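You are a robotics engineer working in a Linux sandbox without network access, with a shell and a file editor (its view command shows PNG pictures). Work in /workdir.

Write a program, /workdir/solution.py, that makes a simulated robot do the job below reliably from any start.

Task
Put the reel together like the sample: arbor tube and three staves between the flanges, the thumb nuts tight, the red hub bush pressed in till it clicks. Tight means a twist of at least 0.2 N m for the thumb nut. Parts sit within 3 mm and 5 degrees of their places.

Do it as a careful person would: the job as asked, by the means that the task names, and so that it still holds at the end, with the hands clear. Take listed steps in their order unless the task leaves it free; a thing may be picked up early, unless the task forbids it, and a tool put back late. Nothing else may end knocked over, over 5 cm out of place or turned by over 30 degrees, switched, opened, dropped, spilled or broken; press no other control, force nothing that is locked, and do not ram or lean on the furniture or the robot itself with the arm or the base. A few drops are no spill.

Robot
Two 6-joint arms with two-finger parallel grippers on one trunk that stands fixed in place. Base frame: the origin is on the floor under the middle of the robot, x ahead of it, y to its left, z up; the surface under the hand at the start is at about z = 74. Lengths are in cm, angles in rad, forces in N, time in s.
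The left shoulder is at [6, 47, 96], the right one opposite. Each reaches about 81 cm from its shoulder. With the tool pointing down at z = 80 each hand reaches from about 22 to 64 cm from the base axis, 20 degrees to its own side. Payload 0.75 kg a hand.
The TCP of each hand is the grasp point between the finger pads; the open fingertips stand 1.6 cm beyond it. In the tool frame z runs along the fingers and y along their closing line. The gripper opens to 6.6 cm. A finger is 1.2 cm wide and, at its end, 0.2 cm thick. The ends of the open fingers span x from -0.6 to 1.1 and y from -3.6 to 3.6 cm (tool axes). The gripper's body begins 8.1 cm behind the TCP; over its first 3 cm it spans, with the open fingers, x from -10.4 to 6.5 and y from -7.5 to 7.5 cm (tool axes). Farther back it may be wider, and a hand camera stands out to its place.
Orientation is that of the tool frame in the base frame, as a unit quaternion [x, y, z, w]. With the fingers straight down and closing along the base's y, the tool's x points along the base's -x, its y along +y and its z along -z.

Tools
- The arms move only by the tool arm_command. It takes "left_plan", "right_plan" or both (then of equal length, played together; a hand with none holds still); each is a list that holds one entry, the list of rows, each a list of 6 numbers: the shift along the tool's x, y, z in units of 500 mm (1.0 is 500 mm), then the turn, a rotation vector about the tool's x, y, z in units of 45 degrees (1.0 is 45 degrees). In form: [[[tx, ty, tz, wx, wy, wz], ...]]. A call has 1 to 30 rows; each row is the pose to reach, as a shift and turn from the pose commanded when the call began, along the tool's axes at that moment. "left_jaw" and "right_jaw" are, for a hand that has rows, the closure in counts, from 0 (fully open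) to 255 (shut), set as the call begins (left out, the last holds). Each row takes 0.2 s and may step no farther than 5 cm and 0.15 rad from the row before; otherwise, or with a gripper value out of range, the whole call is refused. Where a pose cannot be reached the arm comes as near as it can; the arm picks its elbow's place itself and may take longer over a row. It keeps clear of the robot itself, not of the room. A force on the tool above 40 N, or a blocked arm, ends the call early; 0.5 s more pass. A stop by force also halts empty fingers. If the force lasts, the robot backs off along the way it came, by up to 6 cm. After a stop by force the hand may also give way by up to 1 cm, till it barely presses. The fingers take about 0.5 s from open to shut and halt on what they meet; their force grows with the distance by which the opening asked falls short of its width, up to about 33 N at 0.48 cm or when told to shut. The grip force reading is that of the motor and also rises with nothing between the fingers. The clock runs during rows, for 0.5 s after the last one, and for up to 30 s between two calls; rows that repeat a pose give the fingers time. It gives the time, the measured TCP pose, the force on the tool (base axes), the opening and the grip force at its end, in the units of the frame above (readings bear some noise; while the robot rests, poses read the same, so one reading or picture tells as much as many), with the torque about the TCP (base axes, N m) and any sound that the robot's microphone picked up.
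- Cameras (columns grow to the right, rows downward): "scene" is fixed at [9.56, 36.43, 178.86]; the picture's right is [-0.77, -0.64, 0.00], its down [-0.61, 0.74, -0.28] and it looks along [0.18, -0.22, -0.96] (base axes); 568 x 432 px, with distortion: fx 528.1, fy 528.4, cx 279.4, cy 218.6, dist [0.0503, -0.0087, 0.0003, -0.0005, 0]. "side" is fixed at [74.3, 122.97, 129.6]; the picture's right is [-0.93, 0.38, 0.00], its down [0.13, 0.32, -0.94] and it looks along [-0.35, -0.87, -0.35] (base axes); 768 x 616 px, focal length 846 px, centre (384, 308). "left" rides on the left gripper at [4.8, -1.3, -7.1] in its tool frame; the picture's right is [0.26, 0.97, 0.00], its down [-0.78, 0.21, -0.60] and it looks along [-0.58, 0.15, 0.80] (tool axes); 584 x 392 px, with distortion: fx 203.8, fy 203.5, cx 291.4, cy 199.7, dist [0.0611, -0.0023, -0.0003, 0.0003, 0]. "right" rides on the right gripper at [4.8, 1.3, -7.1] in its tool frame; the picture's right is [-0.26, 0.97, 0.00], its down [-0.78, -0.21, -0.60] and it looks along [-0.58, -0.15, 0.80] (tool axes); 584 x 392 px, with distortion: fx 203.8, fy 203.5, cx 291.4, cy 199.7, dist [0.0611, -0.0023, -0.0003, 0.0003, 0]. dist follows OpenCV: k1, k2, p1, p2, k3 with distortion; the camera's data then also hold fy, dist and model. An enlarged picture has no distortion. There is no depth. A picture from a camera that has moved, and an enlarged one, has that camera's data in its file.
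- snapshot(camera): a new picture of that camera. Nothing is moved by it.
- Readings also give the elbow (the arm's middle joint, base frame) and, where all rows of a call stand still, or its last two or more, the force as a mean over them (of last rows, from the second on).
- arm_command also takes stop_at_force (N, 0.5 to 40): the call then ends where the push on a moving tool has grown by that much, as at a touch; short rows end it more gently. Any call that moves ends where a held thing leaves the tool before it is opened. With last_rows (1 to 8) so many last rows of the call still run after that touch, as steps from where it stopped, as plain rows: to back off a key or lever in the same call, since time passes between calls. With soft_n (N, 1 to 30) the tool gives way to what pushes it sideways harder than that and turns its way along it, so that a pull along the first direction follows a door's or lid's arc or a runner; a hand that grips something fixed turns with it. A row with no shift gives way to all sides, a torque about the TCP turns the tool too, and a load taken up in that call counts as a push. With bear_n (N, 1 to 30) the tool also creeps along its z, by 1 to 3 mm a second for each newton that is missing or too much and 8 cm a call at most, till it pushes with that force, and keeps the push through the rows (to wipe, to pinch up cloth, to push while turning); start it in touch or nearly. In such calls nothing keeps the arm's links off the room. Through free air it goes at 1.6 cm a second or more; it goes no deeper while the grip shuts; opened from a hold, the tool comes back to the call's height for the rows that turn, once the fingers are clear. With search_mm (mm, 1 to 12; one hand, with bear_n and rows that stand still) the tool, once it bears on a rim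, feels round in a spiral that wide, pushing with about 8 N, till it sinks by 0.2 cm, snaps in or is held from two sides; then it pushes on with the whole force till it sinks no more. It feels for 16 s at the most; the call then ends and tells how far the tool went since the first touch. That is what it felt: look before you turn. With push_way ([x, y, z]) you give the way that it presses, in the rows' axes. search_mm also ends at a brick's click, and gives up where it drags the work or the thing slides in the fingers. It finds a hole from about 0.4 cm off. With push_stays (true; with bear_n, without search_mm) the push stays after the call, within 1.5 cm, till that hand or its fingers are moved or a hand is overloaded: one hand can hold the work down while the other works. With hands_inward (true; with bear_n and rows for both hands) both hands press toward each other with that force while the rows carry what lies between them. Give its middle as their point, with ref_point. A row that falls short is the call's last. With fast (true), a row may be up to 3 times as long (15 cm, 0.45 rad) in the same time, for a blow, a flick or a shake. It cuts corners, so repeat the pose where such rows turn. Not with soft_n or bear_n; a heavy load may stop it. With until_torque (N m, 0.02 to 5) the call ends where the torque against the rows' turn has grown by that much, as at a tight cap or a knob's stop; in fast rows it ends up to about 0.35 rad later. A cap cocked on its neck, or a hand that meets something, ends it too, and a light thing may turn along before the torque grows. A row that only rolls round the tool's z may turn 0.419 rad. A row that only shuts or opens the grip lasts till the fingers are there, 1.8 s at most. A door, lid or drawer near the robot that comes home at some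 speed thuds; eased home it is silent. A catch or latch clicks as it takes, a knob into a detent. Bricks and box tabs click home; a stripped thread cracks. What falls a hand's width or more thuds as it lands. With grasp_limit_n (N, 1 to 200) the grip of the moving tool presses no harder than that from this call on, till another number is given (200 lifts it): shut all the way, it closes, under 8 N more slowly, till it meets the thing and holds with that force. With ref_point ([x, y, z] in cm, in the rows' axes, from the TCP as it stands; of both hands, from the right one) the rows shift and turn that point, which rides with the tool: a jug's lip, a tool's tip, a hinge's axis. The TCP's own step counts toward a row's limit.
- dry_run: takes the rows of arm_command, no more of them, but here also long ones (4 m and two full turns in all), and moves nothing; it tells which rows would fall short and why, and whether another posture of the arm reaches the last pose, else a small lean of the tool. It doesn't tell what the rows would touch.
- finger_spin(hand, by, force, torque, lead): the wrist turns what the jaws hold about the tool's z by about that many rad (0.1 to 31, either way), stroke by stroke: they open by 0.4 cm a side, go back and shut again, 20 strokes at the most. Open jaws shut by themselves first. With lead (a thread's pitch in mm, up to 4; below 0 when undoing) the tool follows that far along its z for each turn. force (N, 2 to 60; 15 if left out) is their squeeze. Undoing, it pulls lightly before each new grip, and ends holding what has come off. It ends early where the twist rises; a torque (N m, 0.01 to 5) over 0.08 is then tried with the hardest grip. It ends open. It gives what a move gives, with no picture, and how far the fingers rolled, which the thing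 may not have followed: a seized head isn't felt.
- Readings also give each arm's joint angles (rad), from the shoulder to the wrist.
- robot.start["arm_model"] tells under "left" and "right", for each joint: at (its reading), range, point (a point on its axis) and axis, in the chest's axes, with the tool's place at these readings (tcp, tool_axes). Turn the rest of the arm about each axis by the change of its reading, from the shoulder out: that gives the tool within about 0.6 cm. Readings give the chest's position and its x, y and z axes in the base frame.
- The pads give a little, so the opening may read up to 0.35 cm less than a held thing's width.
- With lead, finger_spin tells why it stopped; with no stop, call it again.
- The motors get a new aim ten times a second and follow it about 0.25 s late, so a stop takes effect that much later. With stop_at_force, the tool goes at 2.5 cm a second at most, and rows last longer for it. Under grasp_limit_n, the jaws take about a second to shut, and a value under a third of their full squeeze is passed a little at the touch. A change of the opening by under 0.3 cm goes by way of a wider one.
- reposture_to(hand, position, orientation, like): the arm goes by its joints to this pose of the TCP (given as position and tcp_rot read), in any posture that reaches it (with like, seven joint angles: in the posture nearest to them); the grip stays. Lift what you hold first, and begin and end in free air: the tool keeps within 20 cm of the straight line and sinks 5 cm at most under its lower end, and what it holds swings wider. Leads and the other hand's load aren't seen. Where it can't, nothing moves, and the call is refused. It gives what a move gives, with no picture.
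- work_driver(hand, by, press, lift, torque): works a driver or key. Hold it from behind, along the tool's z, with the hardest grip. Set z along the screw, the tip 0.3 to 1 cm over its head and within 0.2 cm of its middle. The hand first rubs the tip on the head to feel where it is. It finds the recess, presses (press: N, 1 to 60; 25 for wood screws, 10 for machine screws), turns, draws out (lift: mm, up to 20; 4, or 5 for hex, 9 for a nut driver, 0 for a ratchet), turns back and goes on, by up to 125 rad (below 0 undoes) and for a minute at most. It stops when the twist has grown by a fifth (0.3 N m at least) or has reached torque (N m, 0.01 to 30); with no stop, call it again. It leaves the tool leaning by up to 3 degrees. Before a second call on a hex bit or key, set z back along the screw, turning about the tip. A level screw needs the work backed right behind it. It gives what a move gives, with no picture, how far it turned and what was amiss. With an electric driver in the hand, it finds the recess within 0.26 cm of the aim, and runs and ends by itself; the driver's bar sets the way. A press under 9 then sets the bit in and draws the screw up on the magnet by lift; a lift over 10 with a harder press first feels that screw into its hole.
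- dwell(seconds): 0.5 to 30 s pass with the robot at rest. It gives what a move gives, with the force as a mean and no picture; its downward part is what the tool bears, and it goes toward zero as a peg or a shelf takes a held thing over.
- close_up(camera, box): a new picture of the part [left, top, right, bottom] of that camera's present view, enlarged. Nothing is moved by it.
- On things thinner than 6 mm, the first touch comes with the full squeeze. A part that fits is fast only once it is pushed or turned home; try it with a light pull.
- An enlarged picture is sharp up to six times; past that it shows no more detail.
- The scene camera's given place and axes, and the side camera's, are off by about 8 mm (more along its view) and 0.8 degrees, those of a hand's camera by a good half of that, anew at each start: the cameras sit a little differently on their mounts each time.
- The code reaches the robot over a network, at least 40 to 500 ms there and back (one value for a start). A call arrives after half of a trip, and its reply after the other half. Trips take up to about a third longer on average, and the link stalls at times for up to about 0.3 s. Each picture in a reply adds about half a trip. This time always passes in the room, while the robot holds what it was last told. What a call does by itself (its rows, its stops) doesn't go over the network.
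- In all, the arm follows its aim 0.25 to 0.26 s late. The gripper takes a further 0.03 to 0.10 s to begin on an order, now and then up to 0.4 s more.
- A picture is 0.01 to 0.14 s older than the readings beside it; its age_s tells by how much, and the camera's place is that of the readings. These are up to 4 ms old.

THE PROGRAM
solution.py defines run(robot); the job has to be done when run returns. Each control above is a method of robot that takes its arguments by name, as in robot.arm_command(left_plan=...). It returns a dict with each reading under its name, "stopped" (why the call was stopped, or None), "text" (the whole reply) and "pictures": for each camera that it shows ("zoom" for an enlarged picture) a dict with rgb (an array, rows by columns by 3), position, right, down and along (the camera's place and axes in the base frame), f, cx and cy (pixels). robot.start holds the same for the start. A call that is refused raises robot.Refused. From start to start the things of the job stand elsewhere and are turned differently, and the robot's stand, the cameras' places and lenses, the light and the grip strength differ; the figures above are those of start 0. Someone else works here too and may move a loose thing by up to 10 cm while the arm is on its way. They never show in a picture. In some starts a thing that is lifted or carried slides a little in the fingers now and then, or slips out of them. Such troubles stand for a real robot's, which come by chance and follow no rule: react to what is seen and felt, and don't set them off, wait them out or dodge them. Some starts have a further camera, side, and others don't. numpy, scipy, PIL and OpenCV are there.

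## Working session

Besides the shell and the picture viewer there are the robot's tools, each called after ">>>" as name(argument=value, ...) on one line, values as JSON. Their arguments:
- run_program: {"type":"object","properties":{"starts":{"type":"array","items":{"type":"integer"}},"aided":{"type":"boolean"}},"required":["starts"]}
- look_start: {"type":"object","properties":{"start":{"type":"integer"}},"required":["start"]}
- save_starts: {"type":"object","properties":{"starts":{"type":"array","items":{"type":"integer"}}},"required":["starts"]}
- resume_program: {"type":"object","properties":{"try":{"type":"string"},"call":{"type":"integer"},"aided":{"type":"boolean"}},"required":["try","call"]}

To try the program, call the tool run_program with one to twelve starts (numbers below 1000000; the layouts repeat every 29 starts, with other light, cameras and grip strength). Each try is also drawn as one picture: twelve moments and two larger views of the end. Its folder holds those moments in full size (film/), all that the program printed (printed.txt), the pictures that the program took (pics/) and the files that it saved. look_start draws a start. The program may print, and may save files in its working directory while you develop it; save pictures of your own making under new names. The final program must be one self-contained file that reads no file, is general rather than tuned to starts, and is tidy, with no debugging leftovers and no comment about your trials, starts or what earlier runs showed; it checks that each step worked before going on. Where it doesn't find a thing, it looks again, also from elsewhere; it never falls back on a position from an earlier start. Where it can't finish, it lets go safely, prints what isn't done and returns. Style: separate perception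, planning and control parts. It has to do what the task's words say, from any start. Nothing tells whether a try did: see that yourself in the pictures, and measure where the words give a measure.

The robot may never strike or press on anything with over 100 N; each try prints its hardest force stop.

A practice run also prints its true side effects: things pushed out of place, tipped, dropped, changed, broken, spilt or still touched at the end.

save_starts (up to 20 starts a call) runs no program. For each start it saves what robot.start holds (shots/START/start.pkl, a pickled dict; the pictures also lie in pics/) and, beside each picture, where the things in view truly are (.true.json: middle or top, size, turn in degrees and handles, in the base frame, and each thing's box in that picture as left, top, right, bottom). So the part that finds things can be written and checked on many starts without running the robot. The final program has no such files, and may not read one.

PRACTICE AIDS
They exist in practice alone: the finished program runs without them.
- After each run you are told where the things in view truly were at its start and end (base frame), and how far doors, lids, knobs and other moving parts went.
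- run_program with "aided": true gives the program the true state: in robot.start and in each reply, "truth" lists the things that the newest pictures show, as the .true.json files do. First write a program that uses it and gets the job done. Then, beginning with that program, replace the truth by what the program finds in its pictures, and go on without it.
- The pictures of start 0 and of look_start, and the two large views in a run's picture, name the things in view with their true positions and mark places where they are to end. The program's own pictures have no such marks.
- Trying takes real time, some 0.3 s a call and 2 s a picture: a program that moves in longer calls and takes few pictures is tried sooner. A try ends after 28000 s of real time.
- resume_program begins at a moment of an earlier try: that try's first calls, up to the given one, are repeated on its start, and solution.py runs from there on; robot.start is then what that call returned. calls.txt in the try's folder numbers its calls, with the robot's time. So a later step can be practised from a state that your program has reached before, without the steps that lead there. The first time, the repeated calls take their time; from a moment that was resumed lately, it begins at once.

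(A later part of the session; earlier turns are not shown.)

```bash
cd /workdir; mkdir -p view; cat > mont.py <<'E'
import sys,cv2,numpy as np
def mont(files,cols,out,scale=1.0):
    ims=[cv2.imread(f) if isinstance(f,str) else f for f in files]
    ims=[cv2.resize(i,None,fx=scale,fy=scale,interpolation=cv2.INTER_AREA if scale<1 else cv2.INTER_CUBIC) for i in ims]
    h=max(i.shape[0] for i in ims);w=max(i.shape[1] for i in ims)
    rows=(len(ims)+cols-1)//cols
    M=np.zeros((rows*h,cols*w,3),np.uint8)
    for k,i in enumerate(ims):
        M[k//cols*h:k//cols*h+i.shape[0],k%cols*w:k%cols*w+i.shape[1]]=i
        if isinstance(files[k],str): cv2.putText(M,files[k][-34:],(k%cols*w+4,k//cols*h+14),0,0.45,(0,255,255),1)
    cv2.imwrite(out,M)
if __name__=='__main__':
    mont(sys.argv[4:],int(sys.argv[1]),sys.argv[3],float(sys.argv[2]))
E
python3 mont.py 3 1 view/a.png shots/{1,2,3,4,5,6,7,8,9}/pics/000_scene.png
python3 mont.py 3 0.8 view/b.png shots/{1,2,3,4,5,6,7,8,9}/pics/000_side.png
grep -v START truth.txt | sed 's/\[[^]]*\]//' | awk '{ $NF=""; print}' | sed -E 's/\] .*\[/] [/' | sort | uniq -c; grep -c sample truth.txt; grep sample truth.txt; grep "lower" truth.txt; grep upper truth.txt
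```

```text
     29 arbor tube [3.6, 3.6, 7.3] [74.0, 81.3] 
     87 barrel stave [3.2, 10.6, 6.0] [74.0, 80.0] 
     29 hub bush [4.3, 4.3, 2.4] [74.0, 76.4] 
     29 lower reel flange [20.0, 20.0, 9.2] [74.0, 83.2] 
      1 sample reel [20.0, 20.0, 10.5] [74.0, 84.5] 
     87 thumb nut [2.6, 2.6, 2.5] [74.0, 76.5] 
     29 upper reel flange [19.3, 19.3, 2.5] [74.0, 76.5] 
1
    sample reel [71.8, 10.5, 79.3] [20.0, 20.0, 10.5] -90.0 0 [74.0, 84.5] {}
    lower reel flange [41.3, 9.5, 78.6] [20.0, 20.0, 9.2] -82.0 0 [74.0, 83.2] {}
    lower reel flange [51.9, 11.0, 78.6] [20.0, 20.0, 9.2] -96.0 0 [74.0, 83.2] {}
    lower reel flange [48.3, 4.8, 78.6] [20.0, 20.0, 9.2] -88.0 0 [74.0, 83.2] {}
    lower reel flange [53.5, 1.4, 78.6] [20.0, 20.0, 9.2] -104.0 0 [74.0, 83.2] {}
    lower reel flange [51.6, 13.4, 78.6] [20.0, 20.0, 9.2] -90.0 0 [74.0, 83.2] {}
    lower reel flange [53.8, 2.6, 78.6] [20.0, 20.0, 9.2] -92.0 0 [74.0, 83.2] {}
    lower reel flange [51.2, -1.5, 78.6] [20.0, 20.0, 9.2] -77.0 0 [74.0, 83.2] {}
    lower reel flange [51.2, 3.5, 78.6] [20.0, 20.0, 9.2] -78.0 0 [74.0, 83.2] {}
    lower reel flange [49.4, -2.5, 78.6] [20.0, 20.0, 9.2] -90.0 0 [74.0, 83.2] {}
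    lower reel flange [52.1, -6.6, 78.6] [20.0, 20.0, 9.2] -107.0 0 [74.0, 83.2] {}
    lower reel flange [53.3, -4.1, 78.6] [20.0, 20.0, 9.2] -159.0 0 [74.0, 83.2] {}
    lower reel flange [38.4, -5.1, 78.6] [20.0, 20.0, 9.2] -96.0 0 [74.0, 83.2] {}
    lower reel flange [52.0, -0.6, 78.6] [20.0, 20.0, 9.2] -94.0 0 [74.0, 83.2] {}
    lower reel flange [54.7, -8.0, 78.6] [20.0, 20.0, 9.2] -72.0 0 [74.0, 83.2] {}
    lower reel flange [51.6, 16.9, 78.6] [20.0, 20.0, 9.2] -86.0 0 [74.0, 83.2] {}
    lower reel flange [44.7, 8.8, 78.6] [20.0, 20.0, 9.2] -92.0 0 [74.0, 83.2] {}
    lower reel flange [52.2, 0.3, 78.6] [20.0, 20.0, 9.2] -104.0 0 [74.0, 83.2] {}
    lower reel flange [36.0, -2.1, 78.6] [20.0, 20.0, 9.2] -94.0 0 [74.0, 83.2] {}
    lower reel flange [48.2, -2.7, 78.6] [20.0, 20.0, 9.2] -88.0 0 [74.0, 83.2] {}
    lower reel flange [51.0, 6.8, 78.6] [20.0, 20.0, 9.2] -174.0 0 [74.0, 83.2] {}
    lower reel flange [50.8, 2.1, 78.6] [20.0, 20.0, 9.2] 97.0 0 [74.0, 83.2] {}
    lower reel flange [52.2, -1.2, 78.6] [20.0, 20.0, 9.2] -101.0 0 [74.0, 83.2] {}
    lower reel flange [53.8, 0.2, 78.6] [20.0, 20.0, 9.2] -83.0 0 [74.0, 83.2] {}
    lower reel flange [48.5, -8.8, 78.6] [20.0, 20.0, 9.2] -81.0 0 [74.0, 83.2] {}
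    lower reel flange [50.2, -3.9, 78.6] [20.0, 20.0, 9.2] -100.0 0 [74.0, 83.2] {}
    lower reel flange [40.8, 12.6, 78.6] [20.0, 20.0, 9.2] -84.0 0 [74.0, 83.2] {}
    lower reel flange [43.0, 4.0, 78.6] [20.0, 20.0, 9.2] -83.0 0 [74.0, 83.2] {}
    lower reel flange [43.8, 5.2, 78.6] [20.0, 20.0, 9.2] -81.0 0 [74.0, 83.2] {}
    lower reel flange [51.6, -2.0, 78.6] [20.0, 20.0, 9.2] -95.0 0 [74.0, 83.2] {}
    upper reel flange [36.0, 42.6, 75.3] [19.3, 19.3, 2.5] -92.0 0 [74.0, 76.5] {}
    upper reel flange [48.6, 36.2, 75.3] [19.3, 19.3, 2.5] -99.0 0 [74.0, 76.5] {}
    upper reel flange [46.6, 32.6, 75.3] [19.3, 19.3, 2.5] -79.0 0 [74.0, 76.5] {}
    upper reel flange [49.5, 32.7, 75.3] [19.3, 19.3, 2.5] -83.0 0 [74.0, 76.5] {}
    upper reel flange [55.7, 36.9, 75.3] [19.3, 19.3, 2.5] -78.0 0 [74.0, 76.5] {}
    upper reel flange [60.2, 26.7, 75.3] [19.3, 19.3, 2.5] -78.0 0 [74.0, 76.5] {}
    upper reel flange [48.1, 28.0, 75.3] [19.3, 19.3, 2.5] -42.0 0 [74.0, 76.5] {}
    upper reel flange [54.5, 32.6, 75.3] [19.3, 19.3, 2.5] -79.0 0 [74.0, 76.5] {}
    upper reel flange [46.4, 28.6, 75.3] [19.3, 19.3, 2.5] -48.0 0 [74.0, 76.5] {}
    upper reel flange [49.8, 22.1, 75.3] [19.3, 19.3, 2.5] -107.0 0 [74.0, 76.5] {}
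    upper reel flange [51.8, 27.0, 75.3] [19.3, 19.3, 2.5] -48.0 0 [74.0, 76.5] {}
    upper reel flange [37.4, 26.3, 75.3] [19.3, 19.3, 2.5] -101.0 0 [74.0, 76.5] {}
    upper reel flange [50.8, 28.8, 75.3] [19.3, 19.3, 2.5] -54.0 0 [74.0, 76.5] {}
    upper reel flange [53.3, 18.8, 75.3] [19.3, 19.3, 2.5] -80.0 0 [74.0, 76.5] {}
    upper reel flange [47.5, 40.9, 75.3] [19.3, 19.3, 2.5] -84.0 0 [74.0, 76.5] {}
    upper reel flange [47.5, 36.3, 75.3] [19.3, 19.3, 2.5] -59.0 0 [74.0, 76.5] {}
    upper reel flange [56.5, 29.4, 75.3] [19.3, 19.3, 2.5] -62.0 0 [74.0, 76.5] {}
    upper reel flange [45.3, 26.8, 75.3] [19.3, 19.3, 2.5] -55.0 0 [74.0, 76.5] {}
    upper reel flange [46.9, 29.2, 75.3] [19.3, 19.3, 2.5] -54.0 0 [74.0, 76.5] {}
    upper reel flange [58.8, 37.5, 75.3] [19.3, 19.3, 2.5] -98.0 0 [74.0, 76.5] {}
    upper reel flange [45.5, 25.9, 75.3] [19.3, 19.3, 2.5] -99.0 0 [74.0, 76.5] {}
    upper reel flange [49.5, 26.0, 75.3] [19.3, 19.3, 2.5] -84.0 0 [74.0, 76.5] {}
    upper reel flange [52.5, 27.0, 75.3] [19.3, 19.3, 2.5] -67.0 0 [74.0, 76.5] {}
    upper reel flange [47.5, 17.6, 75.3] [19.3, 19.3, 2.5] -60.0 0 [74.0, 76.5] {}
    upper reel flange [50.0, 23.2, 75.3] [19.3, 19.3, 2.5] -74.0 0 [74.0, 76.5] {}
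    upper reel flange [54.9, 39.5, 75.3] [19.3, 19.3, 2.5] -55.0 0 [74.0, 76.5] {}
    upper reel flange [43.8, 31.7, 75.3] [19.3, 19.3, 2.5] -78.0 0 [74.0, 76.5] {}
    upper reel flange [45.0, 37.0, 75.3] [19.3, 19.3, 2.5] -47.0 0 [74.0, 76.5] {}
    upper reel flange [50.0, 26.3, 75.3] [19.3, 19.3, 2.5] -50.0 0 [74.0, 76.5] {}
```

View /workdir/view/a.png

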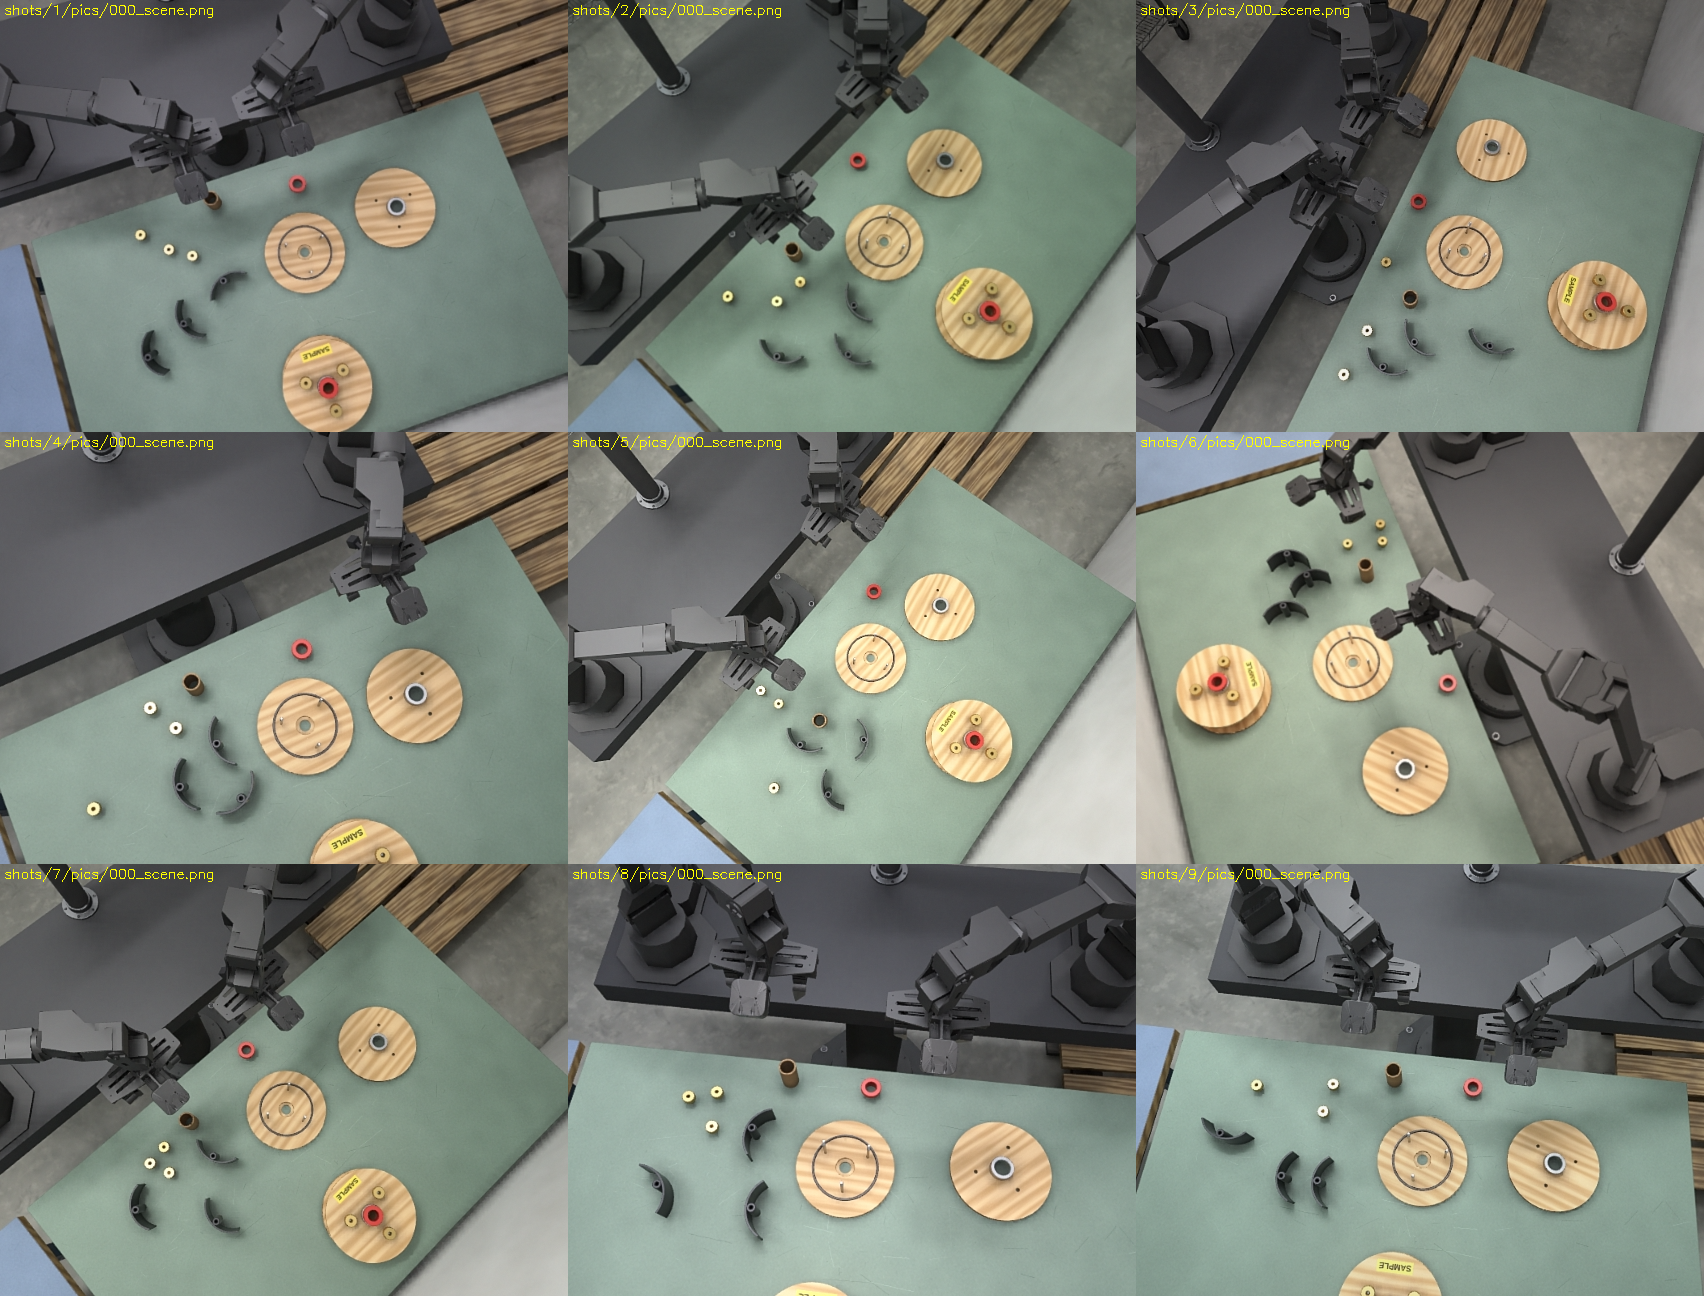

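View /workdir/view/b.png

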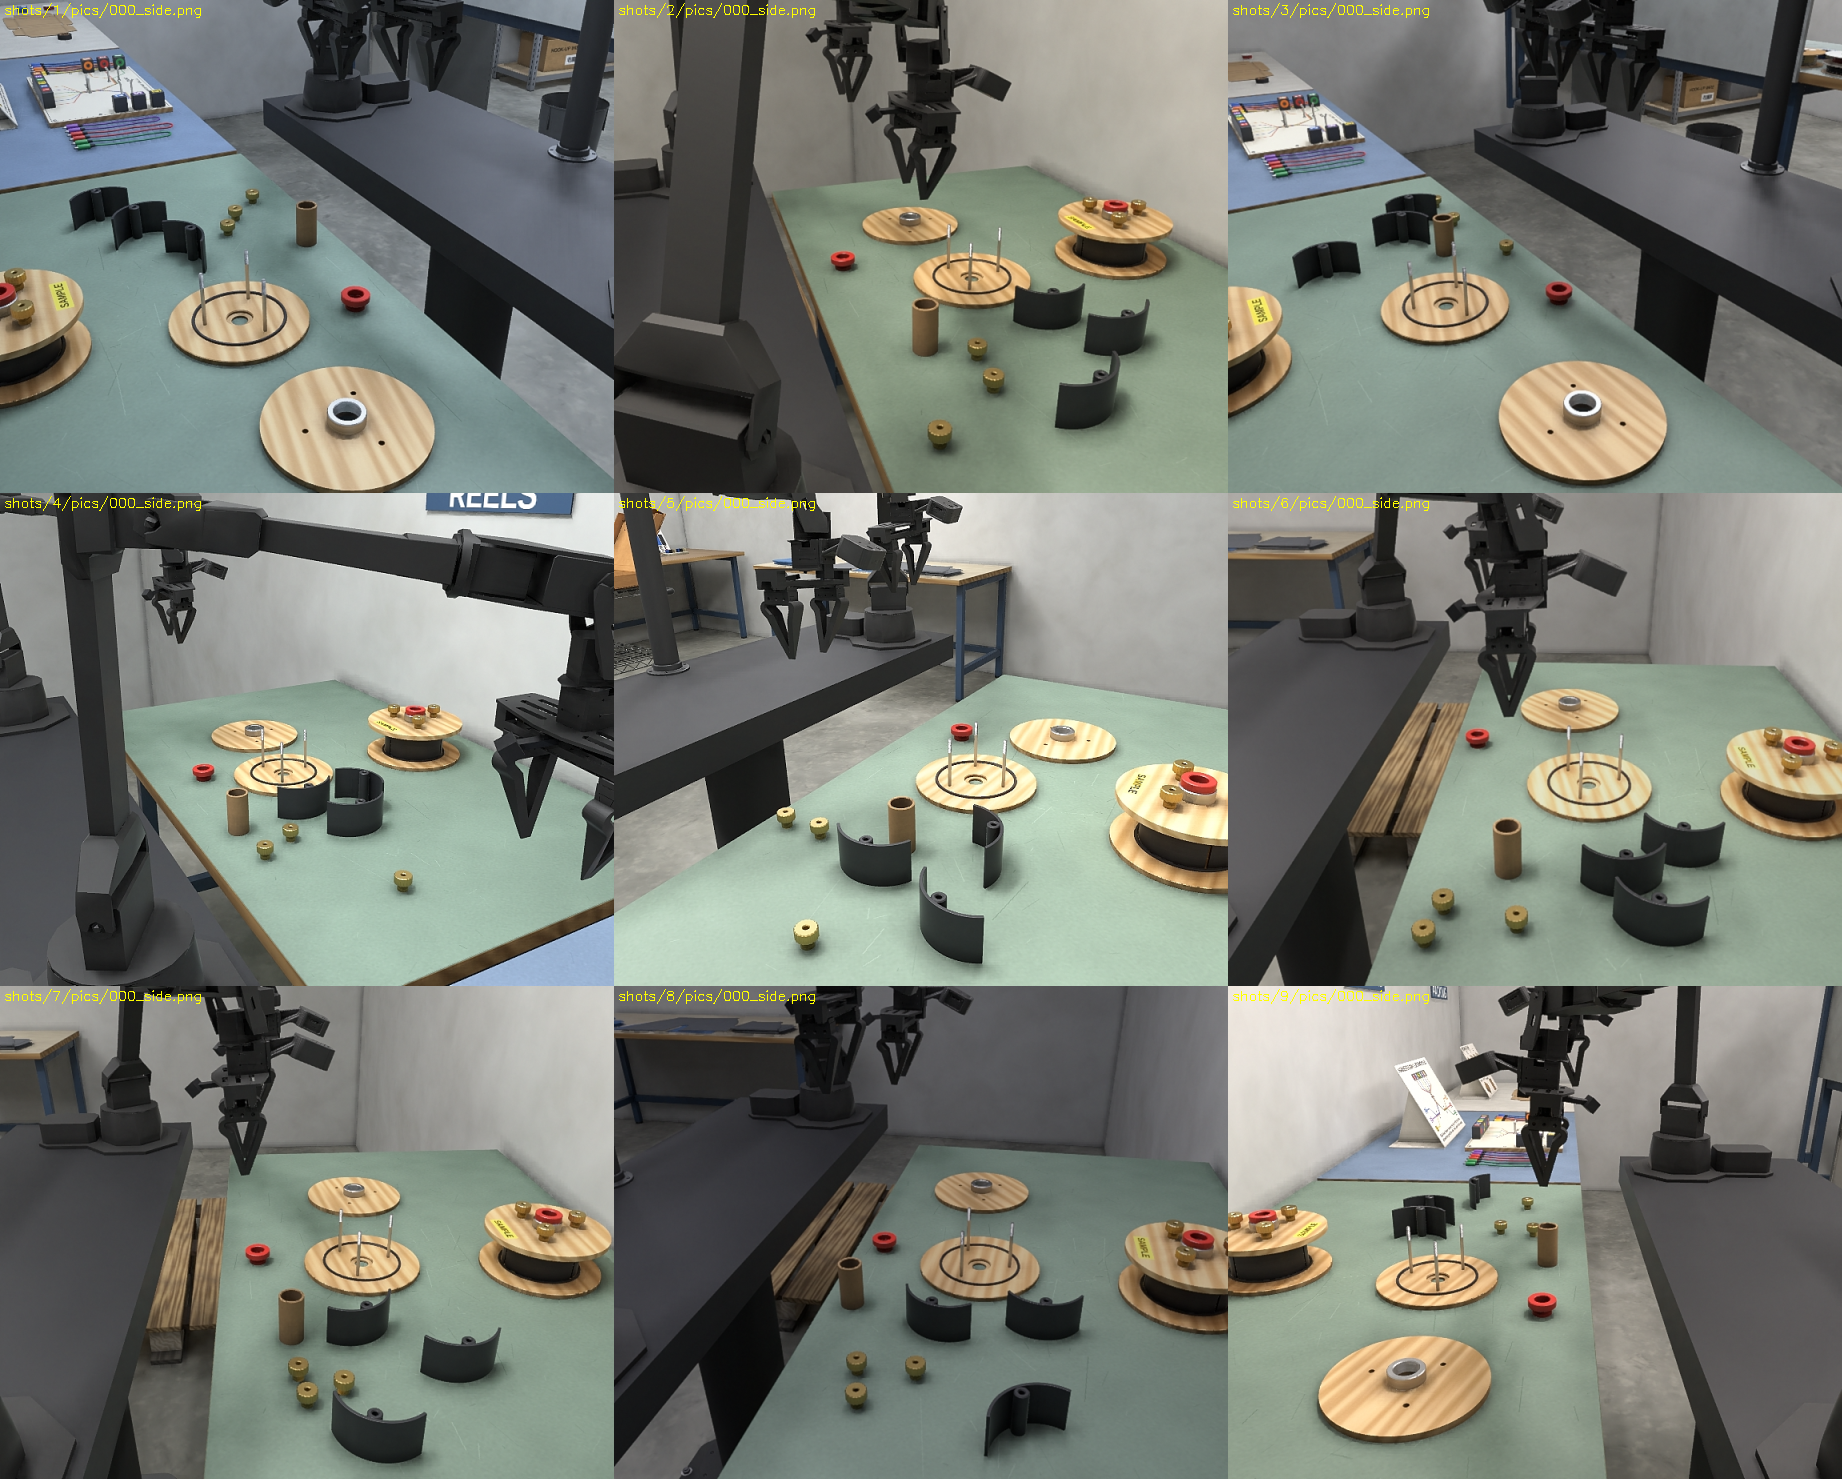

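```bash
cd /workdir; cat > solution.py <<'E'
import numpy as np, pickle, time
def proj(p,X):
    d=np.array(X)-p['position']
    c=np.array([d@p['right'],d@p['down'],d@p['along']])
    x,y=c[0]/c[2],c[1]/c[2]
    k=p.get('dist',[0,0,0,0,0]); r=x*x+y*y; s=1+k[0]*r+k[1]*r*r
    return p['f']*x*s+p['cx'],p['f']*y*s+p['cy'],c[2]
def run(robot):
    s=robot.start
    print(s.keys()); print(s['truth']); print(dir(robot))
    out=[]
    tr=s['truth']
    things=tr['things'] if isinstance(tr,dict) and 'things' in tr else tr
    for cam in ('side','scene'):
        p=s['pictures'][cam]
        for t in list(things)+[dict(name='sample',centre=[84,4,80],size=[20,20,10])]:
            u,v,z=proj(p,t['centre'])
            h=max(max(t['size'])*0.62*p['f']/z,36)
            box=[int(u-h*1.25),int(v-h),int(u+h*1.25),int(v+h)]
            try:
                t0=time.time()
                r=robot.close_up(camera=cam,box=box)
                z=r['pictures']['zoom']
                print(cam,t['name'],box,z['rgb'].shape,{k:v for k,v in z.items() if k!='rgb'},r['time_s'] if 'time_s' in r else None,time.time()-t0)
                out.append((cam,t,z))
            except robot.Refused as e: print('ref',e)
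    print(r['text'], r.keys())
    t0=time.time()
    r=robot.arm_command(right_plan=[[[0,0,0.02,0,0,0]]],right_jaw=100)
    print(time.time()-t0,r['text'],r.keys(),r['pictures'].keys())
    print(r['truth'])
    r=robot.snapshot(camera='right');print(r['text'],r.keys())
    print(r['truth'])
    for box in ([0,0,584,392],[200,100,400,300],[250,100,350,130],[-20,-20,100,100]):
        try:
            r=robot.close_up(camera='right',box=box); z=r['pictures']['zoom']
            print(box,z['rgb'].shape,{k:v for k,v in z.items() if k!='rgb'})
        except robot.Refused as e: print('ref',e)
    r=robot.dry_run(right_plan=[[[0,0,0.02,0,0,0],[-1.5,0,0,0,0,0]]]);print(r)
    r=robot.dwell(seconds=0.5);print(r['text'])
    pickle.dump(out,open('zooms.pkl','wb'))
E
```

```text
(no output)
```

>>> run_program(starts=[5], aided=true)

```text
start 5: the program ran to its end; ended at 14 s after 30 calls; force stops 0; side effects: none; picture: runs/004_start5/film.png
truly, at the start (base frame, cm): lower reel flange middle [53.8, 2.6, 78.6], turned -92.0 degrees; arbor tube middle [53.8, -19.6, 77.6], turned 179.0 degrees; upper reel flange middle [60.2, 26.7, 75.3], turned -78.0 degrees; barrel stave middle [65.4, -16.5, 77.0], turned 35.0 degrees; barrel stave middle [53.7, -27.0, 77.0], turned -82.0 degrees; barrel stave middle [67.0, -31.9, 77.0], turned -114.0 degrees; hub bush middle [42.8, 18.3, 75.2], turned -91.0 degrees; thumb nut middle [42.1, -23.1, 75.2], turned -94.0 degrees; thumb nut middle [35.9, -23.3, 75.2], turned 68.0 degrees; thumb nut middle [55.1, -40.1, 75.2], turned 1.0 degrees
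truly, at the end (base frame, cm): lower reel flange middle [53.8, 2.6, 78.6], turned -92.0 degrees; arbor tube middle [53.8, -19.6, 77.6], turned 179.0 degrees; upper reel flange middle [60.2, 26.7, 75.3], turned -78.0 degrees; barrel stave middle [65.4, -16.5, 77.0], turned 35.0 degrees; barrel stave middle [53.7, -27.0, 77.0], turned -82.0 degrees; barrel stave middle [67.0, -31.9, 77.0], turned -114.0 degrees; hub bush middle [42.8, 18.3, 75.2], turned -91.0 degrees; thumb nut middle [42.1, -23.1, 75.2], turned -94.0 degrees; thumb nut middle [35.9, -23.3, 75.2], turned 68.0 degrees; thumb nut middle [55.1, -40.1, 75.2], turned 1.0 degrees
om 0 to 584
{'stopped': None, 'text': 'right hand would fall short: row 2 (row 2: the arm is stretched; short by 59.4 cm and 0.0 rad; no clear posture reaches the last pose from here)', 'right hand would fall short': 'row 2 (row 2: the arm is stretched; short by 59.4 cm and 0.0 rad; no clear posture reaches the last pose from here)', 'truth': [{'name': 'lower reel flange', 'centre': [53.8, 2.6, 78.6], 'size': [20.0, 20.0, 9.2], 'yaw': -92.0, 'tilt': 0, 'foot_top_z': [74.0, 83.2]}, {'name': 'arbor tube', 'centre': [53.8, -19.6, 77.6], 'size': [3.6, 3.6, 7.3], 'yaw': 179.0, 'tilt': 0, 'foot_top_z': [74.0, 81.3]}, {'name': 'upper reel flange', 'centre': [60.2, 26.7, 75.3], 'size': [19.3, 19.3, 2.5], 'yaw': -78.0, 'tilt': 0, 'foot_top_z': [74.0, 76.5]}, {'name': 'barrel stave', 'centre': [65.4, -16.5, 77.0], 'size': [3.2, 10.6, 6.0], 'yaw': 35.0, 'tilt': 0, 'foot_top_z': [74.0, 80.0]}, {'name': 'barrel stave', 'centre': [53.7, -27.0, 77.0], 'size': [3.2, 10.6, 6.0], 'yaw': -82.0, 'tilt': 0, 'foot_top_z': [74.0, 80.0]}, {'name': 'barrel stave', 'centre': [67.0, -31.9, 77.0], 'size': [3.2, 10.6, 6.0], 'yaw': -114.0, 'tilt': 0, 'foot_top_z':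 [74.0, 80.0]}, {'name': 'hub bush', 'centre': [42.8, 18.3, 75.2], 'size': [4.3, 4.3, 2.4], 'yaw': -91.0, 'tilt': 0, 'foot_top_z': [74.0, 76.4]}, {'name': 'thumb nut', 'centre': [42.1, -23.1, 75.2], 'size': [2.6, 2.6, 2.5], 'yaw': -94.0, 'tilt': 0, 'foot_top_z': [74.0, 76.5]}, {'name': 'thumb nut', 'centre': [35.9, -23.3, 75.2], 'size': [2.6, 2.6, 2.5], 'yaw': 68.0, 'tilt': 0, 'foot_top_z': [74.0, 76.5]}, {'name': 'thumb nut', 'centre': [55.1, -40.1, 75.2], 'size': [2.6, 2.6, 2.5], 'yaw': 1.0, 'tilt': 0, 'foot_top_z': [74.0, 76.5]}], 'pictures': {}}
time_s: 14.3
left_position: [32.11, 14.93, 104.53]
left_tcp_rot: [0.002, 1.0, 0.008, -0.007]
left_wrist_force: [0.3, 0.6, 1.0]
left_mean force: [-0.12, 0.03, -0.23]
left_wrist_torque: [-0.05, -0.01, 0.02]
left_grip_width: 6.59
left_grip_force: 0.0
left_joint angles: [0.887, 0.199, 0.0, 1.361, 0.0, 1.602, 0.883]
left_elbow: [13.29, 38.05, 124.25]
right_position: [37.7, -17.66, 99.8]
right_tcp_rot: [-0.003, 1.0, -0.005, -0.007]
right_wrist_force: [0.6, 1.5, 1.4]
right_mean force: [1.24, 1.4, 1.27]
right_wrist_torque: [-0.04, 0.05, 0.02]
right_grip_width: 4.01
right_grip_force: 0.1
right_joint angles: [0.745, 0.271, 0.0, 1.419, 0.002, 1.471, 0.737]
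right_elbow: [15.84, -37.43, 123.37]
chest position: [-0.02, 0.01, 95.99]
chest axes: [[1.0, 0.0, 0.0], [0.0, 1.0, 0.0], [0.0, 0.0, 1.0]]
```

```bash
cd /workdir/runs/004_start5; ls . pics film; cut -c1-420 printed.txt | grep -v "^left_\|^right_\|^chest"; cat calls.txt | head -40
```

```text
.:
calls.txt
film
film.png
pics
printed.txt
solution.py
zooms.pkl

film:
00_0s.png
01_0s.png
02_5s.png
03_5s.png
04_5s.png
05_5s.png
06_11s.png
07_11s.png
08_11s.png
09_11s.png
10_14s.png
11_14s.png

pics:
000_left.json
000_left.png
000_right.json
000_right.png
000_scene.json
000_scene.png
000_side.json
000_side.png
001_zoom.json
001_zoom.png
002_zoom.json
002_zoom.png
003_zoom.json
003_zoom.png
004_zoom.json
004_zoom.png
005_zoom.json
005_zoom.png
006_zoom.json
006_zoom.png
007_zoom.json
007_zoom.png
008_zoom.json
008_zoom.png
009_zoom.json
009_zoom.png
010_zoom.json
010_zoom.png
011_zoom.json
011_zoom.png
013_zoom.json
013_zoom.png
014_zoom.json
014_zoom.png
015_zoom.json
015_zoom.png
016_zoom.json
016_zoom.png
017_zoom.json
017_zoom.png
018_zoom.json
018_zoom.png
019_zoom.json
019_zoom.png
020_zoom.json
020_zoom.png
021_zoom.json
021_zoom.png
022_zoom.json
022_zoom.png
025_right.json
025_right.png
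026_zoom.json
026_zoom.png
027_zoom.json
027_zoom.png
028_zoom.json
028_zoom.png
dict_keys(['stopped', 'text', 'time_s', 'left_position', 'left_tcp_rot', 'left_wrist_force', 'left_wrist_torque', 'left_grip_width', 'left_grip_force', 'left_joint angles', 'left_elbow', 'right_position', 'right_tcp_rot', 'right_wrist_force', 'right_wrist_torque', 'right_grip_width', 'right_grip_force', 'right_joint angles', 'right_elbow', 'chest position', 'chest axes', 'truth', 'pictures', 'arm_model'])
[{'name': 'lower reel flange', 'centre': [53.8, 2.6, 78.6], 'size': [20.0, 20.0, 9.2], 'yaw': -92.0, 'tilt': 0, 'foot_top_z': [74.0, 83.2]}, {'name': 'arbor tube', 'centre': [53.8, -19.6, 77.6], 'size': [3.6, 3.6, 7.3], 'yaw': 179.0, 'tilt': 0, 'foot_top_z': [74.0, 81.3]}, {'name': 'upper reel flange', 'centre': [60.2, 26.7, 75.3], 'size': [19.3, 19.3, 2.5], 'yaw': -78.0, 'tilt': 0, 'foot_top_z': [74.0, 76.5]}, {'nam
['Refused', '__class__', '__delattr__', '__dict__', '__dir__', '__doc__', '__eq__', '__firstlineno__', '__format__', '__ge__', '__getattr__', '__getattribute__', '__getstate__', '__gt__', '__hash__', '__init__', '__init_subclass__', '__le__', '__lt__', '__module__', '__ne__', '__new__', '__reduce__', '__reduce_ex__', '__repr__', '__setattr__', '__sizeof__', '__static_attributes__', '__str__', '__subclasshook__', '__w
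side lower reel flange [337, 238, 573, 427] (616, 768, 3) {'position': array([ 90.89, -74.38, 119.4 ]), 'right': array([0.8477, 0.5305, 0.    ]), 'down': array([ 0.213 , -0.3403, -0.9159]), 'along': array([-0.4859,  0.7764, -0.4014]), 'f': 2338.7, 'cx': 152.9, 'cy': 228.3, 'age_s': 0.046} None 1.002013921737671
side arbor tube [309, 375, 414, 459] (616, 768, 3) {'position': array([ 90.89, -74.38, 119.4 ]), 'right': array([0.8477, 0.5305, 0.    ]), 'down': array([ 0.213 , -0.3403, -0.9159]), 'along': array([-0.4859,  0.7764, -0.4014]), 'f': 5256.4, 'cx': 548.6, 'cy': -489.3, 'age_s': 0.02} None 0.74295973777771
side upper reel flange [465, 227, 659, 381] (616, 768, 3) {'position': array([ 90.89, -74.38, 119.4 ]), 'right': array([0.8477, 0.5305, 0.    ]), 'down': array([ 0.213 , -0.3403, -0.9159]), 'along': array([-0.4859,  0.7764, -0.4014]), 'f': 2845.0, 'cx': -320.7, 'cy': 323.8, 'age_s': 0.017} None 0.8955230712890625
side barrel stave [392, 376, 551, 504] (616, 768, 3) {'position': array([ 90.89, -74.38, 119.4 ]), 'right': array([0.8477, 0.5305, 0.    ]), 'down': array([ 0.213 , -0.3403, -0.9159]), 'along': array([-0.4859,  0.7764, -0.4014]), 'f': 3458.5, 'cx': -37.1, 'cy': -327.2, 'age_s': 0.024} None 0.78031325340271
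side barrel stave [237, 390, 402, 521] (616, 768, 3) {'position': array([ 90.89, -74.38, 119.4 ]), 'right': array([0.8477, 0.5305, 0.    ]), 'down': array([ 0.213 , -0.3403, -0.9159]), 'along': array([-0.4859,  0.7764, -0.4014]), 'f': 3345.0, 'cx': 684.2, 'cy': -378.5, 'age_s': 0.048} None 0.7195065021514893
side barrel stave [314, 456, 506, 609] (616, 768, 3) {'position': array([ 90.89, -74.38, 119.4 ]), 'right': array([0.8477, 0.5305, 0.    ]), 'down': array([ 0.213 , -0.3403, -0.9159]), 'along': array([-0.4859,  0.7764, -0.4014]), 'f': 2874.6, 'cx': 280.0, 'cy': -590.0, 'age_s': 0.042} None 0.8158278465270996
side hub bush [392, 263, 482, 335] (616, 768, 3) {'position': array([ 90.89, -74.38, 119.4 ]), 'right': array([0.8477, 0.5305, 0.    ]), 'down': array([ 0.213 , -0.3403, -0.9159]), 'along': array([-0.4859,  0.7764, -0.4014]), 'f': 6132.5, 'cx': -68.3, 'cy': 384.8, 'age_s': 0.039} None 0.7196621894836426
side thumb nut [213, 383, 303, 455] (616, 768, 3) {'position': array([ 90.89, -74.38, 119.4 ]), 'right': array([0.8477, 0.5305, 0.    ]), 'down': array([ 0.213 , -0.3403, -0.9159]), 'along': array([-0.4859,  0.7764, -0.4014]), 'f': 6132.5, 'cx': 1459.2, 'cy': -639.2, 'age_s': 0.023} None 0.714540958404541
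side thumb nut [172, 369, 262, 441] (616, 768, 3) {'position': array([ 90.89, -74.38, 119.4 ]), 'right': array([0.8477, 0.5305, 0.    ]), 'down': array([ 0.213 , -0.3403, -0.9159]), 'along': array([-0.4859,  0.7764, -0.4014]), 'f': 6132.5, 'cx': 1809.1, 'cy': -519.7, 'age_s': 0.04} None 0.7135913372039795
side thumb nut [197, 518, 287, 590] (616, 768, 3) {'position': array([ 90.89, -74.38, 119.4 ]), 'right': array([0.8477, 0.5305, 0.    ]), 'down': array([ 0.213 , -0.3403, -0.9159]), 'along': array([-0.4859,  0.7764, -0.4014]), 'f': 6132.5, 'cx': 1595.7, 'cy': -1791.2, 'age_s': 0.048} None 0.7163152694702148
ref 844 is not a number from 0 to 768
scene lower reel flange [247, 177, 361, 269] (434, 568, 3) {'position': array([ 60.79, -17.08, 180.79]), 'right': array([0.7819, 0.6233, 0.    ]), 'down': array([ 0.6105, -0.7658, -0.2019]), 'along': array([-0.1259,  0.1579, -0.9794]), 'f': 1811.4, 'cx': 168.1, 'cy': 196.1, 'age_s': 0.017} None 0.7414031028747559
scene arbor tube [207, 252, 297, 324] (434, 568, 3) {'position': array([ 60.79, -17.08, 180.79]), 'right': array([0.7819, 0.6233, 0.    ]), 'down': array([ 0.6105, -0.7658, -0.2019]), 'along': array([-0.1259,  0.1579, -0.9794]), 'f': 2324.9, 'cx': 449.5, 'cy': -202.1, 'age_s': 0.047} None 0.695601224899292
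scene upper reel flange [321, 133, 425, 216] (434, 568, 3) {'position': array([ 60.79, -17.08, 180.79]), 'right': array([0.7819, 0.6233, 0.    ]), 'down': array([ 0.6105, -0.7658, -0.2019]), 'along': array([-0.1259,  0.1579, -0.9794]), 'f': 2012.7, 'cx': -204.6, 'cy': 447.7, 'age_s': 0.021} None 0.5442478656768799
scene barrel stave [249, 271, 339, 343] (434, 568, 3) {'position': array([ 60.79, -17.08, 180.79]), 'right': array([0.7819, 0.6233, 0.    ]), 'down': array([ 0.6105, -0.7658, -0.2019]), 'along': array([-0.1259,  0.1579, -0.9794]), 'f': 2330.2, 'cx': 195.3, 'cy': -317.6, 'age_s': 0.028} None 0.5769364833831787
scene barrel stave [189, 274, 279, 346] (434, 568, 3) {'position': array([ 60.79, -17.08, 180.79]), 'right': array([0.7819, 0.6233, 0.    ]), 'down': array([ 0.6105, -0.7658, -0.2019]), 'along': array([-0.1259,  0.1579, -0.9794]), 'f': 2327.5, 'cx': 558.3, 'cy': -334.7, 'age_s': 0.049} None 0.5828864574432373
scene barrel stave [217, 324, 307, 396] (434, 568, 3) {'position': array([ 60.79, -17.08, 180.79]), 'right': array([0.7819, 0.6233, 0.    ]), 'down': array([ 0.6105, -0.7658, -0.2019]), 'along': array([-0.1259,  0.1579, -0.9794]), 'f': 2353.8, 'cx': 390.1, 'cy': -643.0, 'age_s': 0.033} None 0.5330562591552734
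scene hub bush [261, 124, 351, 196] (434, 568, 3) {'position': array([ 60.79, -17.08, 180.79]), 'right': array([0.7819, 0.6233, 0.    ]), 'down': array([ 0.6105, -0.7658, -0.2019]), 'along': array([-0.1259,  0.1579, -0.9794]), 'f': 2319.7, 'cx': 123.2, 'cy': 570.1, 'age_s': 0.03} None 0.5750160217285156
scene thumb nut [167, 235, 257, 307] (434, 568, 3) {'position': array([ 60.79, -17.08, 180.79]), 'right': array([0.7819, 0.6233, 0.    ]), 'down': array([ 0.6105, -0.7658, -0.2019]), 'along': array([-0.1259,  0.1579, -0.9794]), 'f': 2319.7, 'cx': 689.6, 'cy': -98.7, 'age_s': 0.047} None 0.6675992012023926
scene thumb nut [149, 222, 239, 294] (434, 568, 3) {'position': array([ 60.79, -17.08, 180.79]), 'right': array([0.7819, 0.6233, 0.    ]), 'down': array([ 0.6105, -0.7658, -0.2019]), 'along': array([-0.1259,  0.1579, -0.9794]), 'f': 2317.2, 'cx': 797.0, 'cy': -20.4, 'age_s': 0.024} None 0.5664486885070801
scene thumb nut [162, 319, 252, 391] (434, 568, 3) {'position': array([ 60.79, -17.08, 180.79]), 'right': array([0.7819, 0.6233, 0.    ]), 'down': array([ 0.6105, -0.7658, -0.2019]), 'along': array([-0.1259,  0.1579, -0.9794]), 'f': 2340.6, 'cx': 721.8, 'cy': -607.2, 'age_s': 0.022} None 0.6054015159606934
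scene sample [341, 242, 461, 338] (434, 568, 3) {'position': array([ 60.79, -17.08, 180.79]), 'right': array([0.7819, 0.6233, 0.    ]), 'down': array([ 0.6105, -0.7658, -0.2019]), 'along': array([-0.1259,  0.1579, -0.9794]), 'f': 1741.7, 'cx': -263.4, 'cy': -105.0, 'age_s': 0.019} None 0.624091386795044
4.54 times; it has an f, cx and cy of its own dict_keys(['stopped', 'text', '4.54 times; it has an f, cx and cy of its own', 'truth', 'pictures'])
0.6032090187072754 time_s: 10.5
right joints allow a turn about the tool's z of: [2.269, -3.665]
[{'name': 'lower reel flange', 'centre': [53.8, 2.6, 78.6], 'size': [20.0, 20.0, 9.2], 'yaw': -92.0, 'tilt': 0, 'foot_top_z': [74.0, 83.2]}, {'name': 'arbor tube', 'centre': [53.8, -19.6, 77.6], 'size': [3.6, 3.6, 7.3], 'yaw': 179.0, 'tilt': 0, 'foot_top_z': [74.0, 81.3]}, {'name': 'upper reel flange', 'centre': [60.2, 26.7, 75.3], 'size': [19.3, 19.3, 2.5], 'yaw': -78.0, 'tilt': 0, 'foot_top_z': [74.0, 76.5]}, {'nam
taken dict_keys(['stopped', 'text', 'taken', 'truth', 'pictures'])
[{'name': 'lower reel flange', 'centre': [53.8, 2.6, 78.6], 'size': [20.0, 20.0, 9.2], 'yaw': -92.0, 'tilt': 0, 'foot_top_z': [74.0, 83.2]}, {'name': 'arbor tube', 'centre': [53.8, -19.6, 77.6], 'size': [3.6, 3.6, 7.3], 'yaw': 179.0, 'tilt': 0, 'foot_top_z': [74.0, 81.3]}, {'name': 'upper reel flange', 'centre': [60.2, 26.7, 75.3], 'size': [19.3, 19.3, 2.5], 'yaw': -78.0, 'tilt': 0, 'foot_top_z': [74.0, 76.5]}, {'nam
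[0, 0, 584, 392] (391, 584, 3) {'position': array([ 32.95, -16.39, 107.  ]), 'right': array([ 0.2482,  0.9686, -0.0132]), 'down': array([ 0.7851, -0.1932,  0.5885]), 'along': array([ 0.5674, -0.1565, -0.8084]), 'f': 213.4, 'cx': 291.7, 'cy': 198.9, 'age_s': 0.032}
[200, 100, 400, 300] (391, 584, 3) {'position': array([ 32.95, -16.39, 106.99]), 'right': array([ 0.2482,  0.9686, -0.0133]), 'down': array([ 0.7853, -0.1931,  0.5884]), 'along': array([ 0.5673, -0.1566, -0.8085]), 'f': 404.0, 'cx': 275.6, 'cy': 194.9, 'age_s': 0.026}
[250, 100, 350, 130] (391, 584, 3) {'position': array([ 32.95, -16.39, 106.98]), 'right': array([ 0.2482,  0.9686, -0.0135]), 'down': array([ 0.7853, -0.193 ,  0.5883]), 'along': array([ 0.5671, -0.1567, -0.8086]), 'f': 1203.9, 'cx': 242.2, 'cy': 689.8, 'age_s': 0.043}
ref -20 is not a number from 0 to 584
{'stopped': None, 'text': 'right hand would fall short: row 2 (row 2: the arm is stretched; short by 59.4 cm and 0.0 rad; no clear posture reaches the last pose from here)', 'right hand would fall short': 'row 2 (row 2: the arm is stretched; short by 59.4 cm and 0.0 rad; no clear posture reaches the last pose from here)', 'truth': [{'name': 'lower reel flange', 'centre': [53.8, 2.6, 78.6], 'size': [20.0, 20.0, 9.2], 
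time_s: 14.3
1 0.2 s close_up
2 0.7 s close_up
3 1.1 s close_up
4 1.5 s close_up
5 2.0 s close_up
6 2.5 s close_up
7 2.9 s close_up
8 3.4 s close_up
9 3.8 s close_up
10 4.3 s close_up
11 5.0 s close_up
12 5.5 s close_up
13 5.9 s close_up
14 6.3 s close_up
15 6.8 s close_up
16 7.2 s close_up
17 7.6 s close_up
18 8.1 s close_up
19 8.5 s close_up
20 8.9 s close_up
21 9.3 s close_up
22 10.5 s arm_command
23 10.8 s snapshot
24 11.3 s close_up
25 11.8 s close_up
26 12.2 s close_up
27 12.9 s dry_run
28 14.3 s dwell
```

View /workdir/runs/004_start5/film.png

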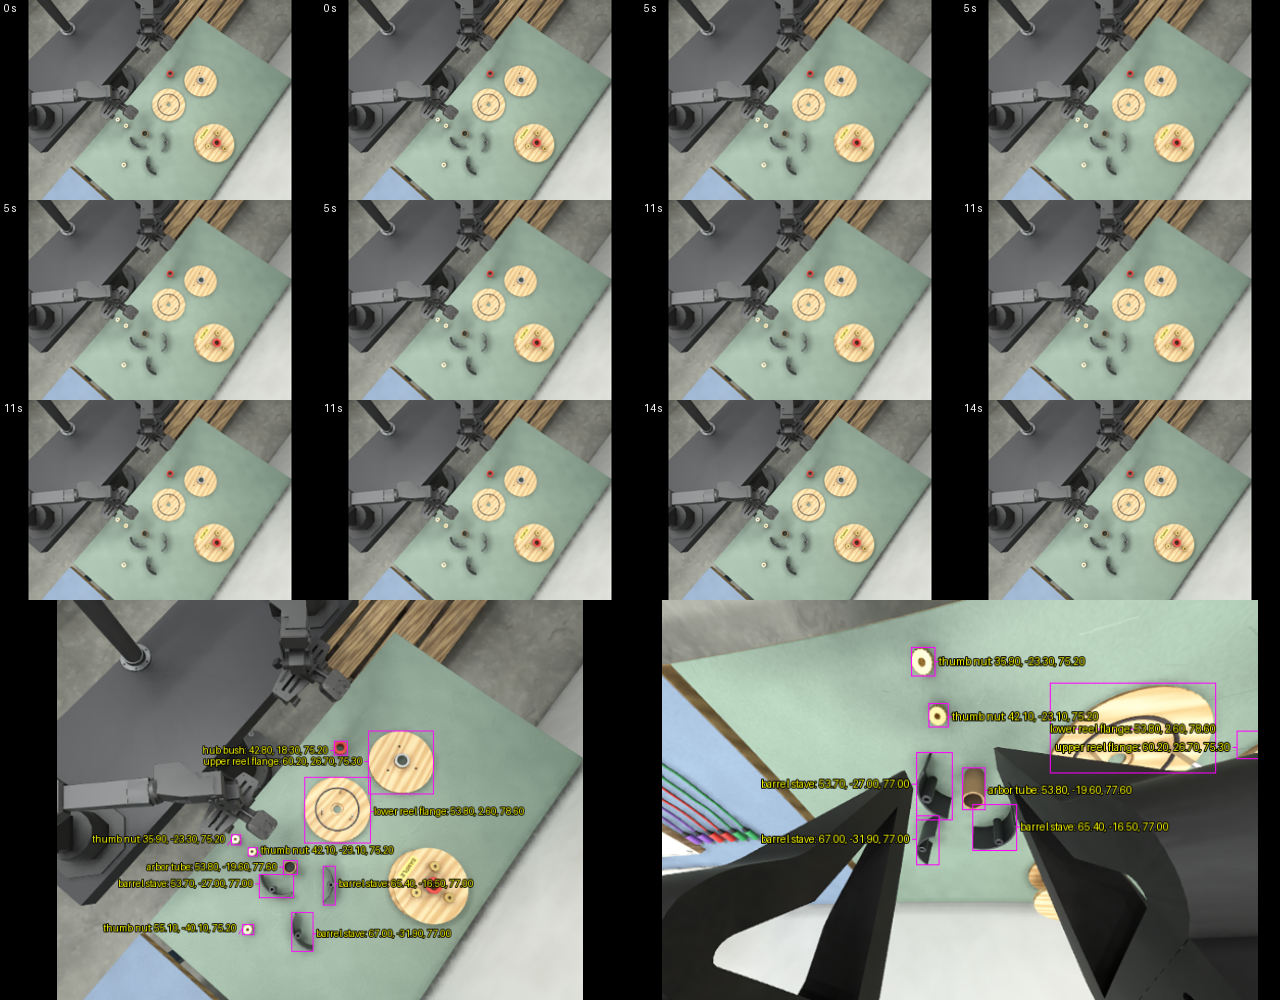

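```bash
cd /workdir; P=runs/004_start5/pics; python3 mont.py 3 0.85 view/a.png $P/00{1,2,3,4,5,7,8}_zoom.png $P/010_zoom.png  $P/006_zoom.png; python3 mont.py 3 1 view/b.png $P/0{13,14,15,16,17,19,20,22,11}_zoom.png
```

```text
(no output)
```

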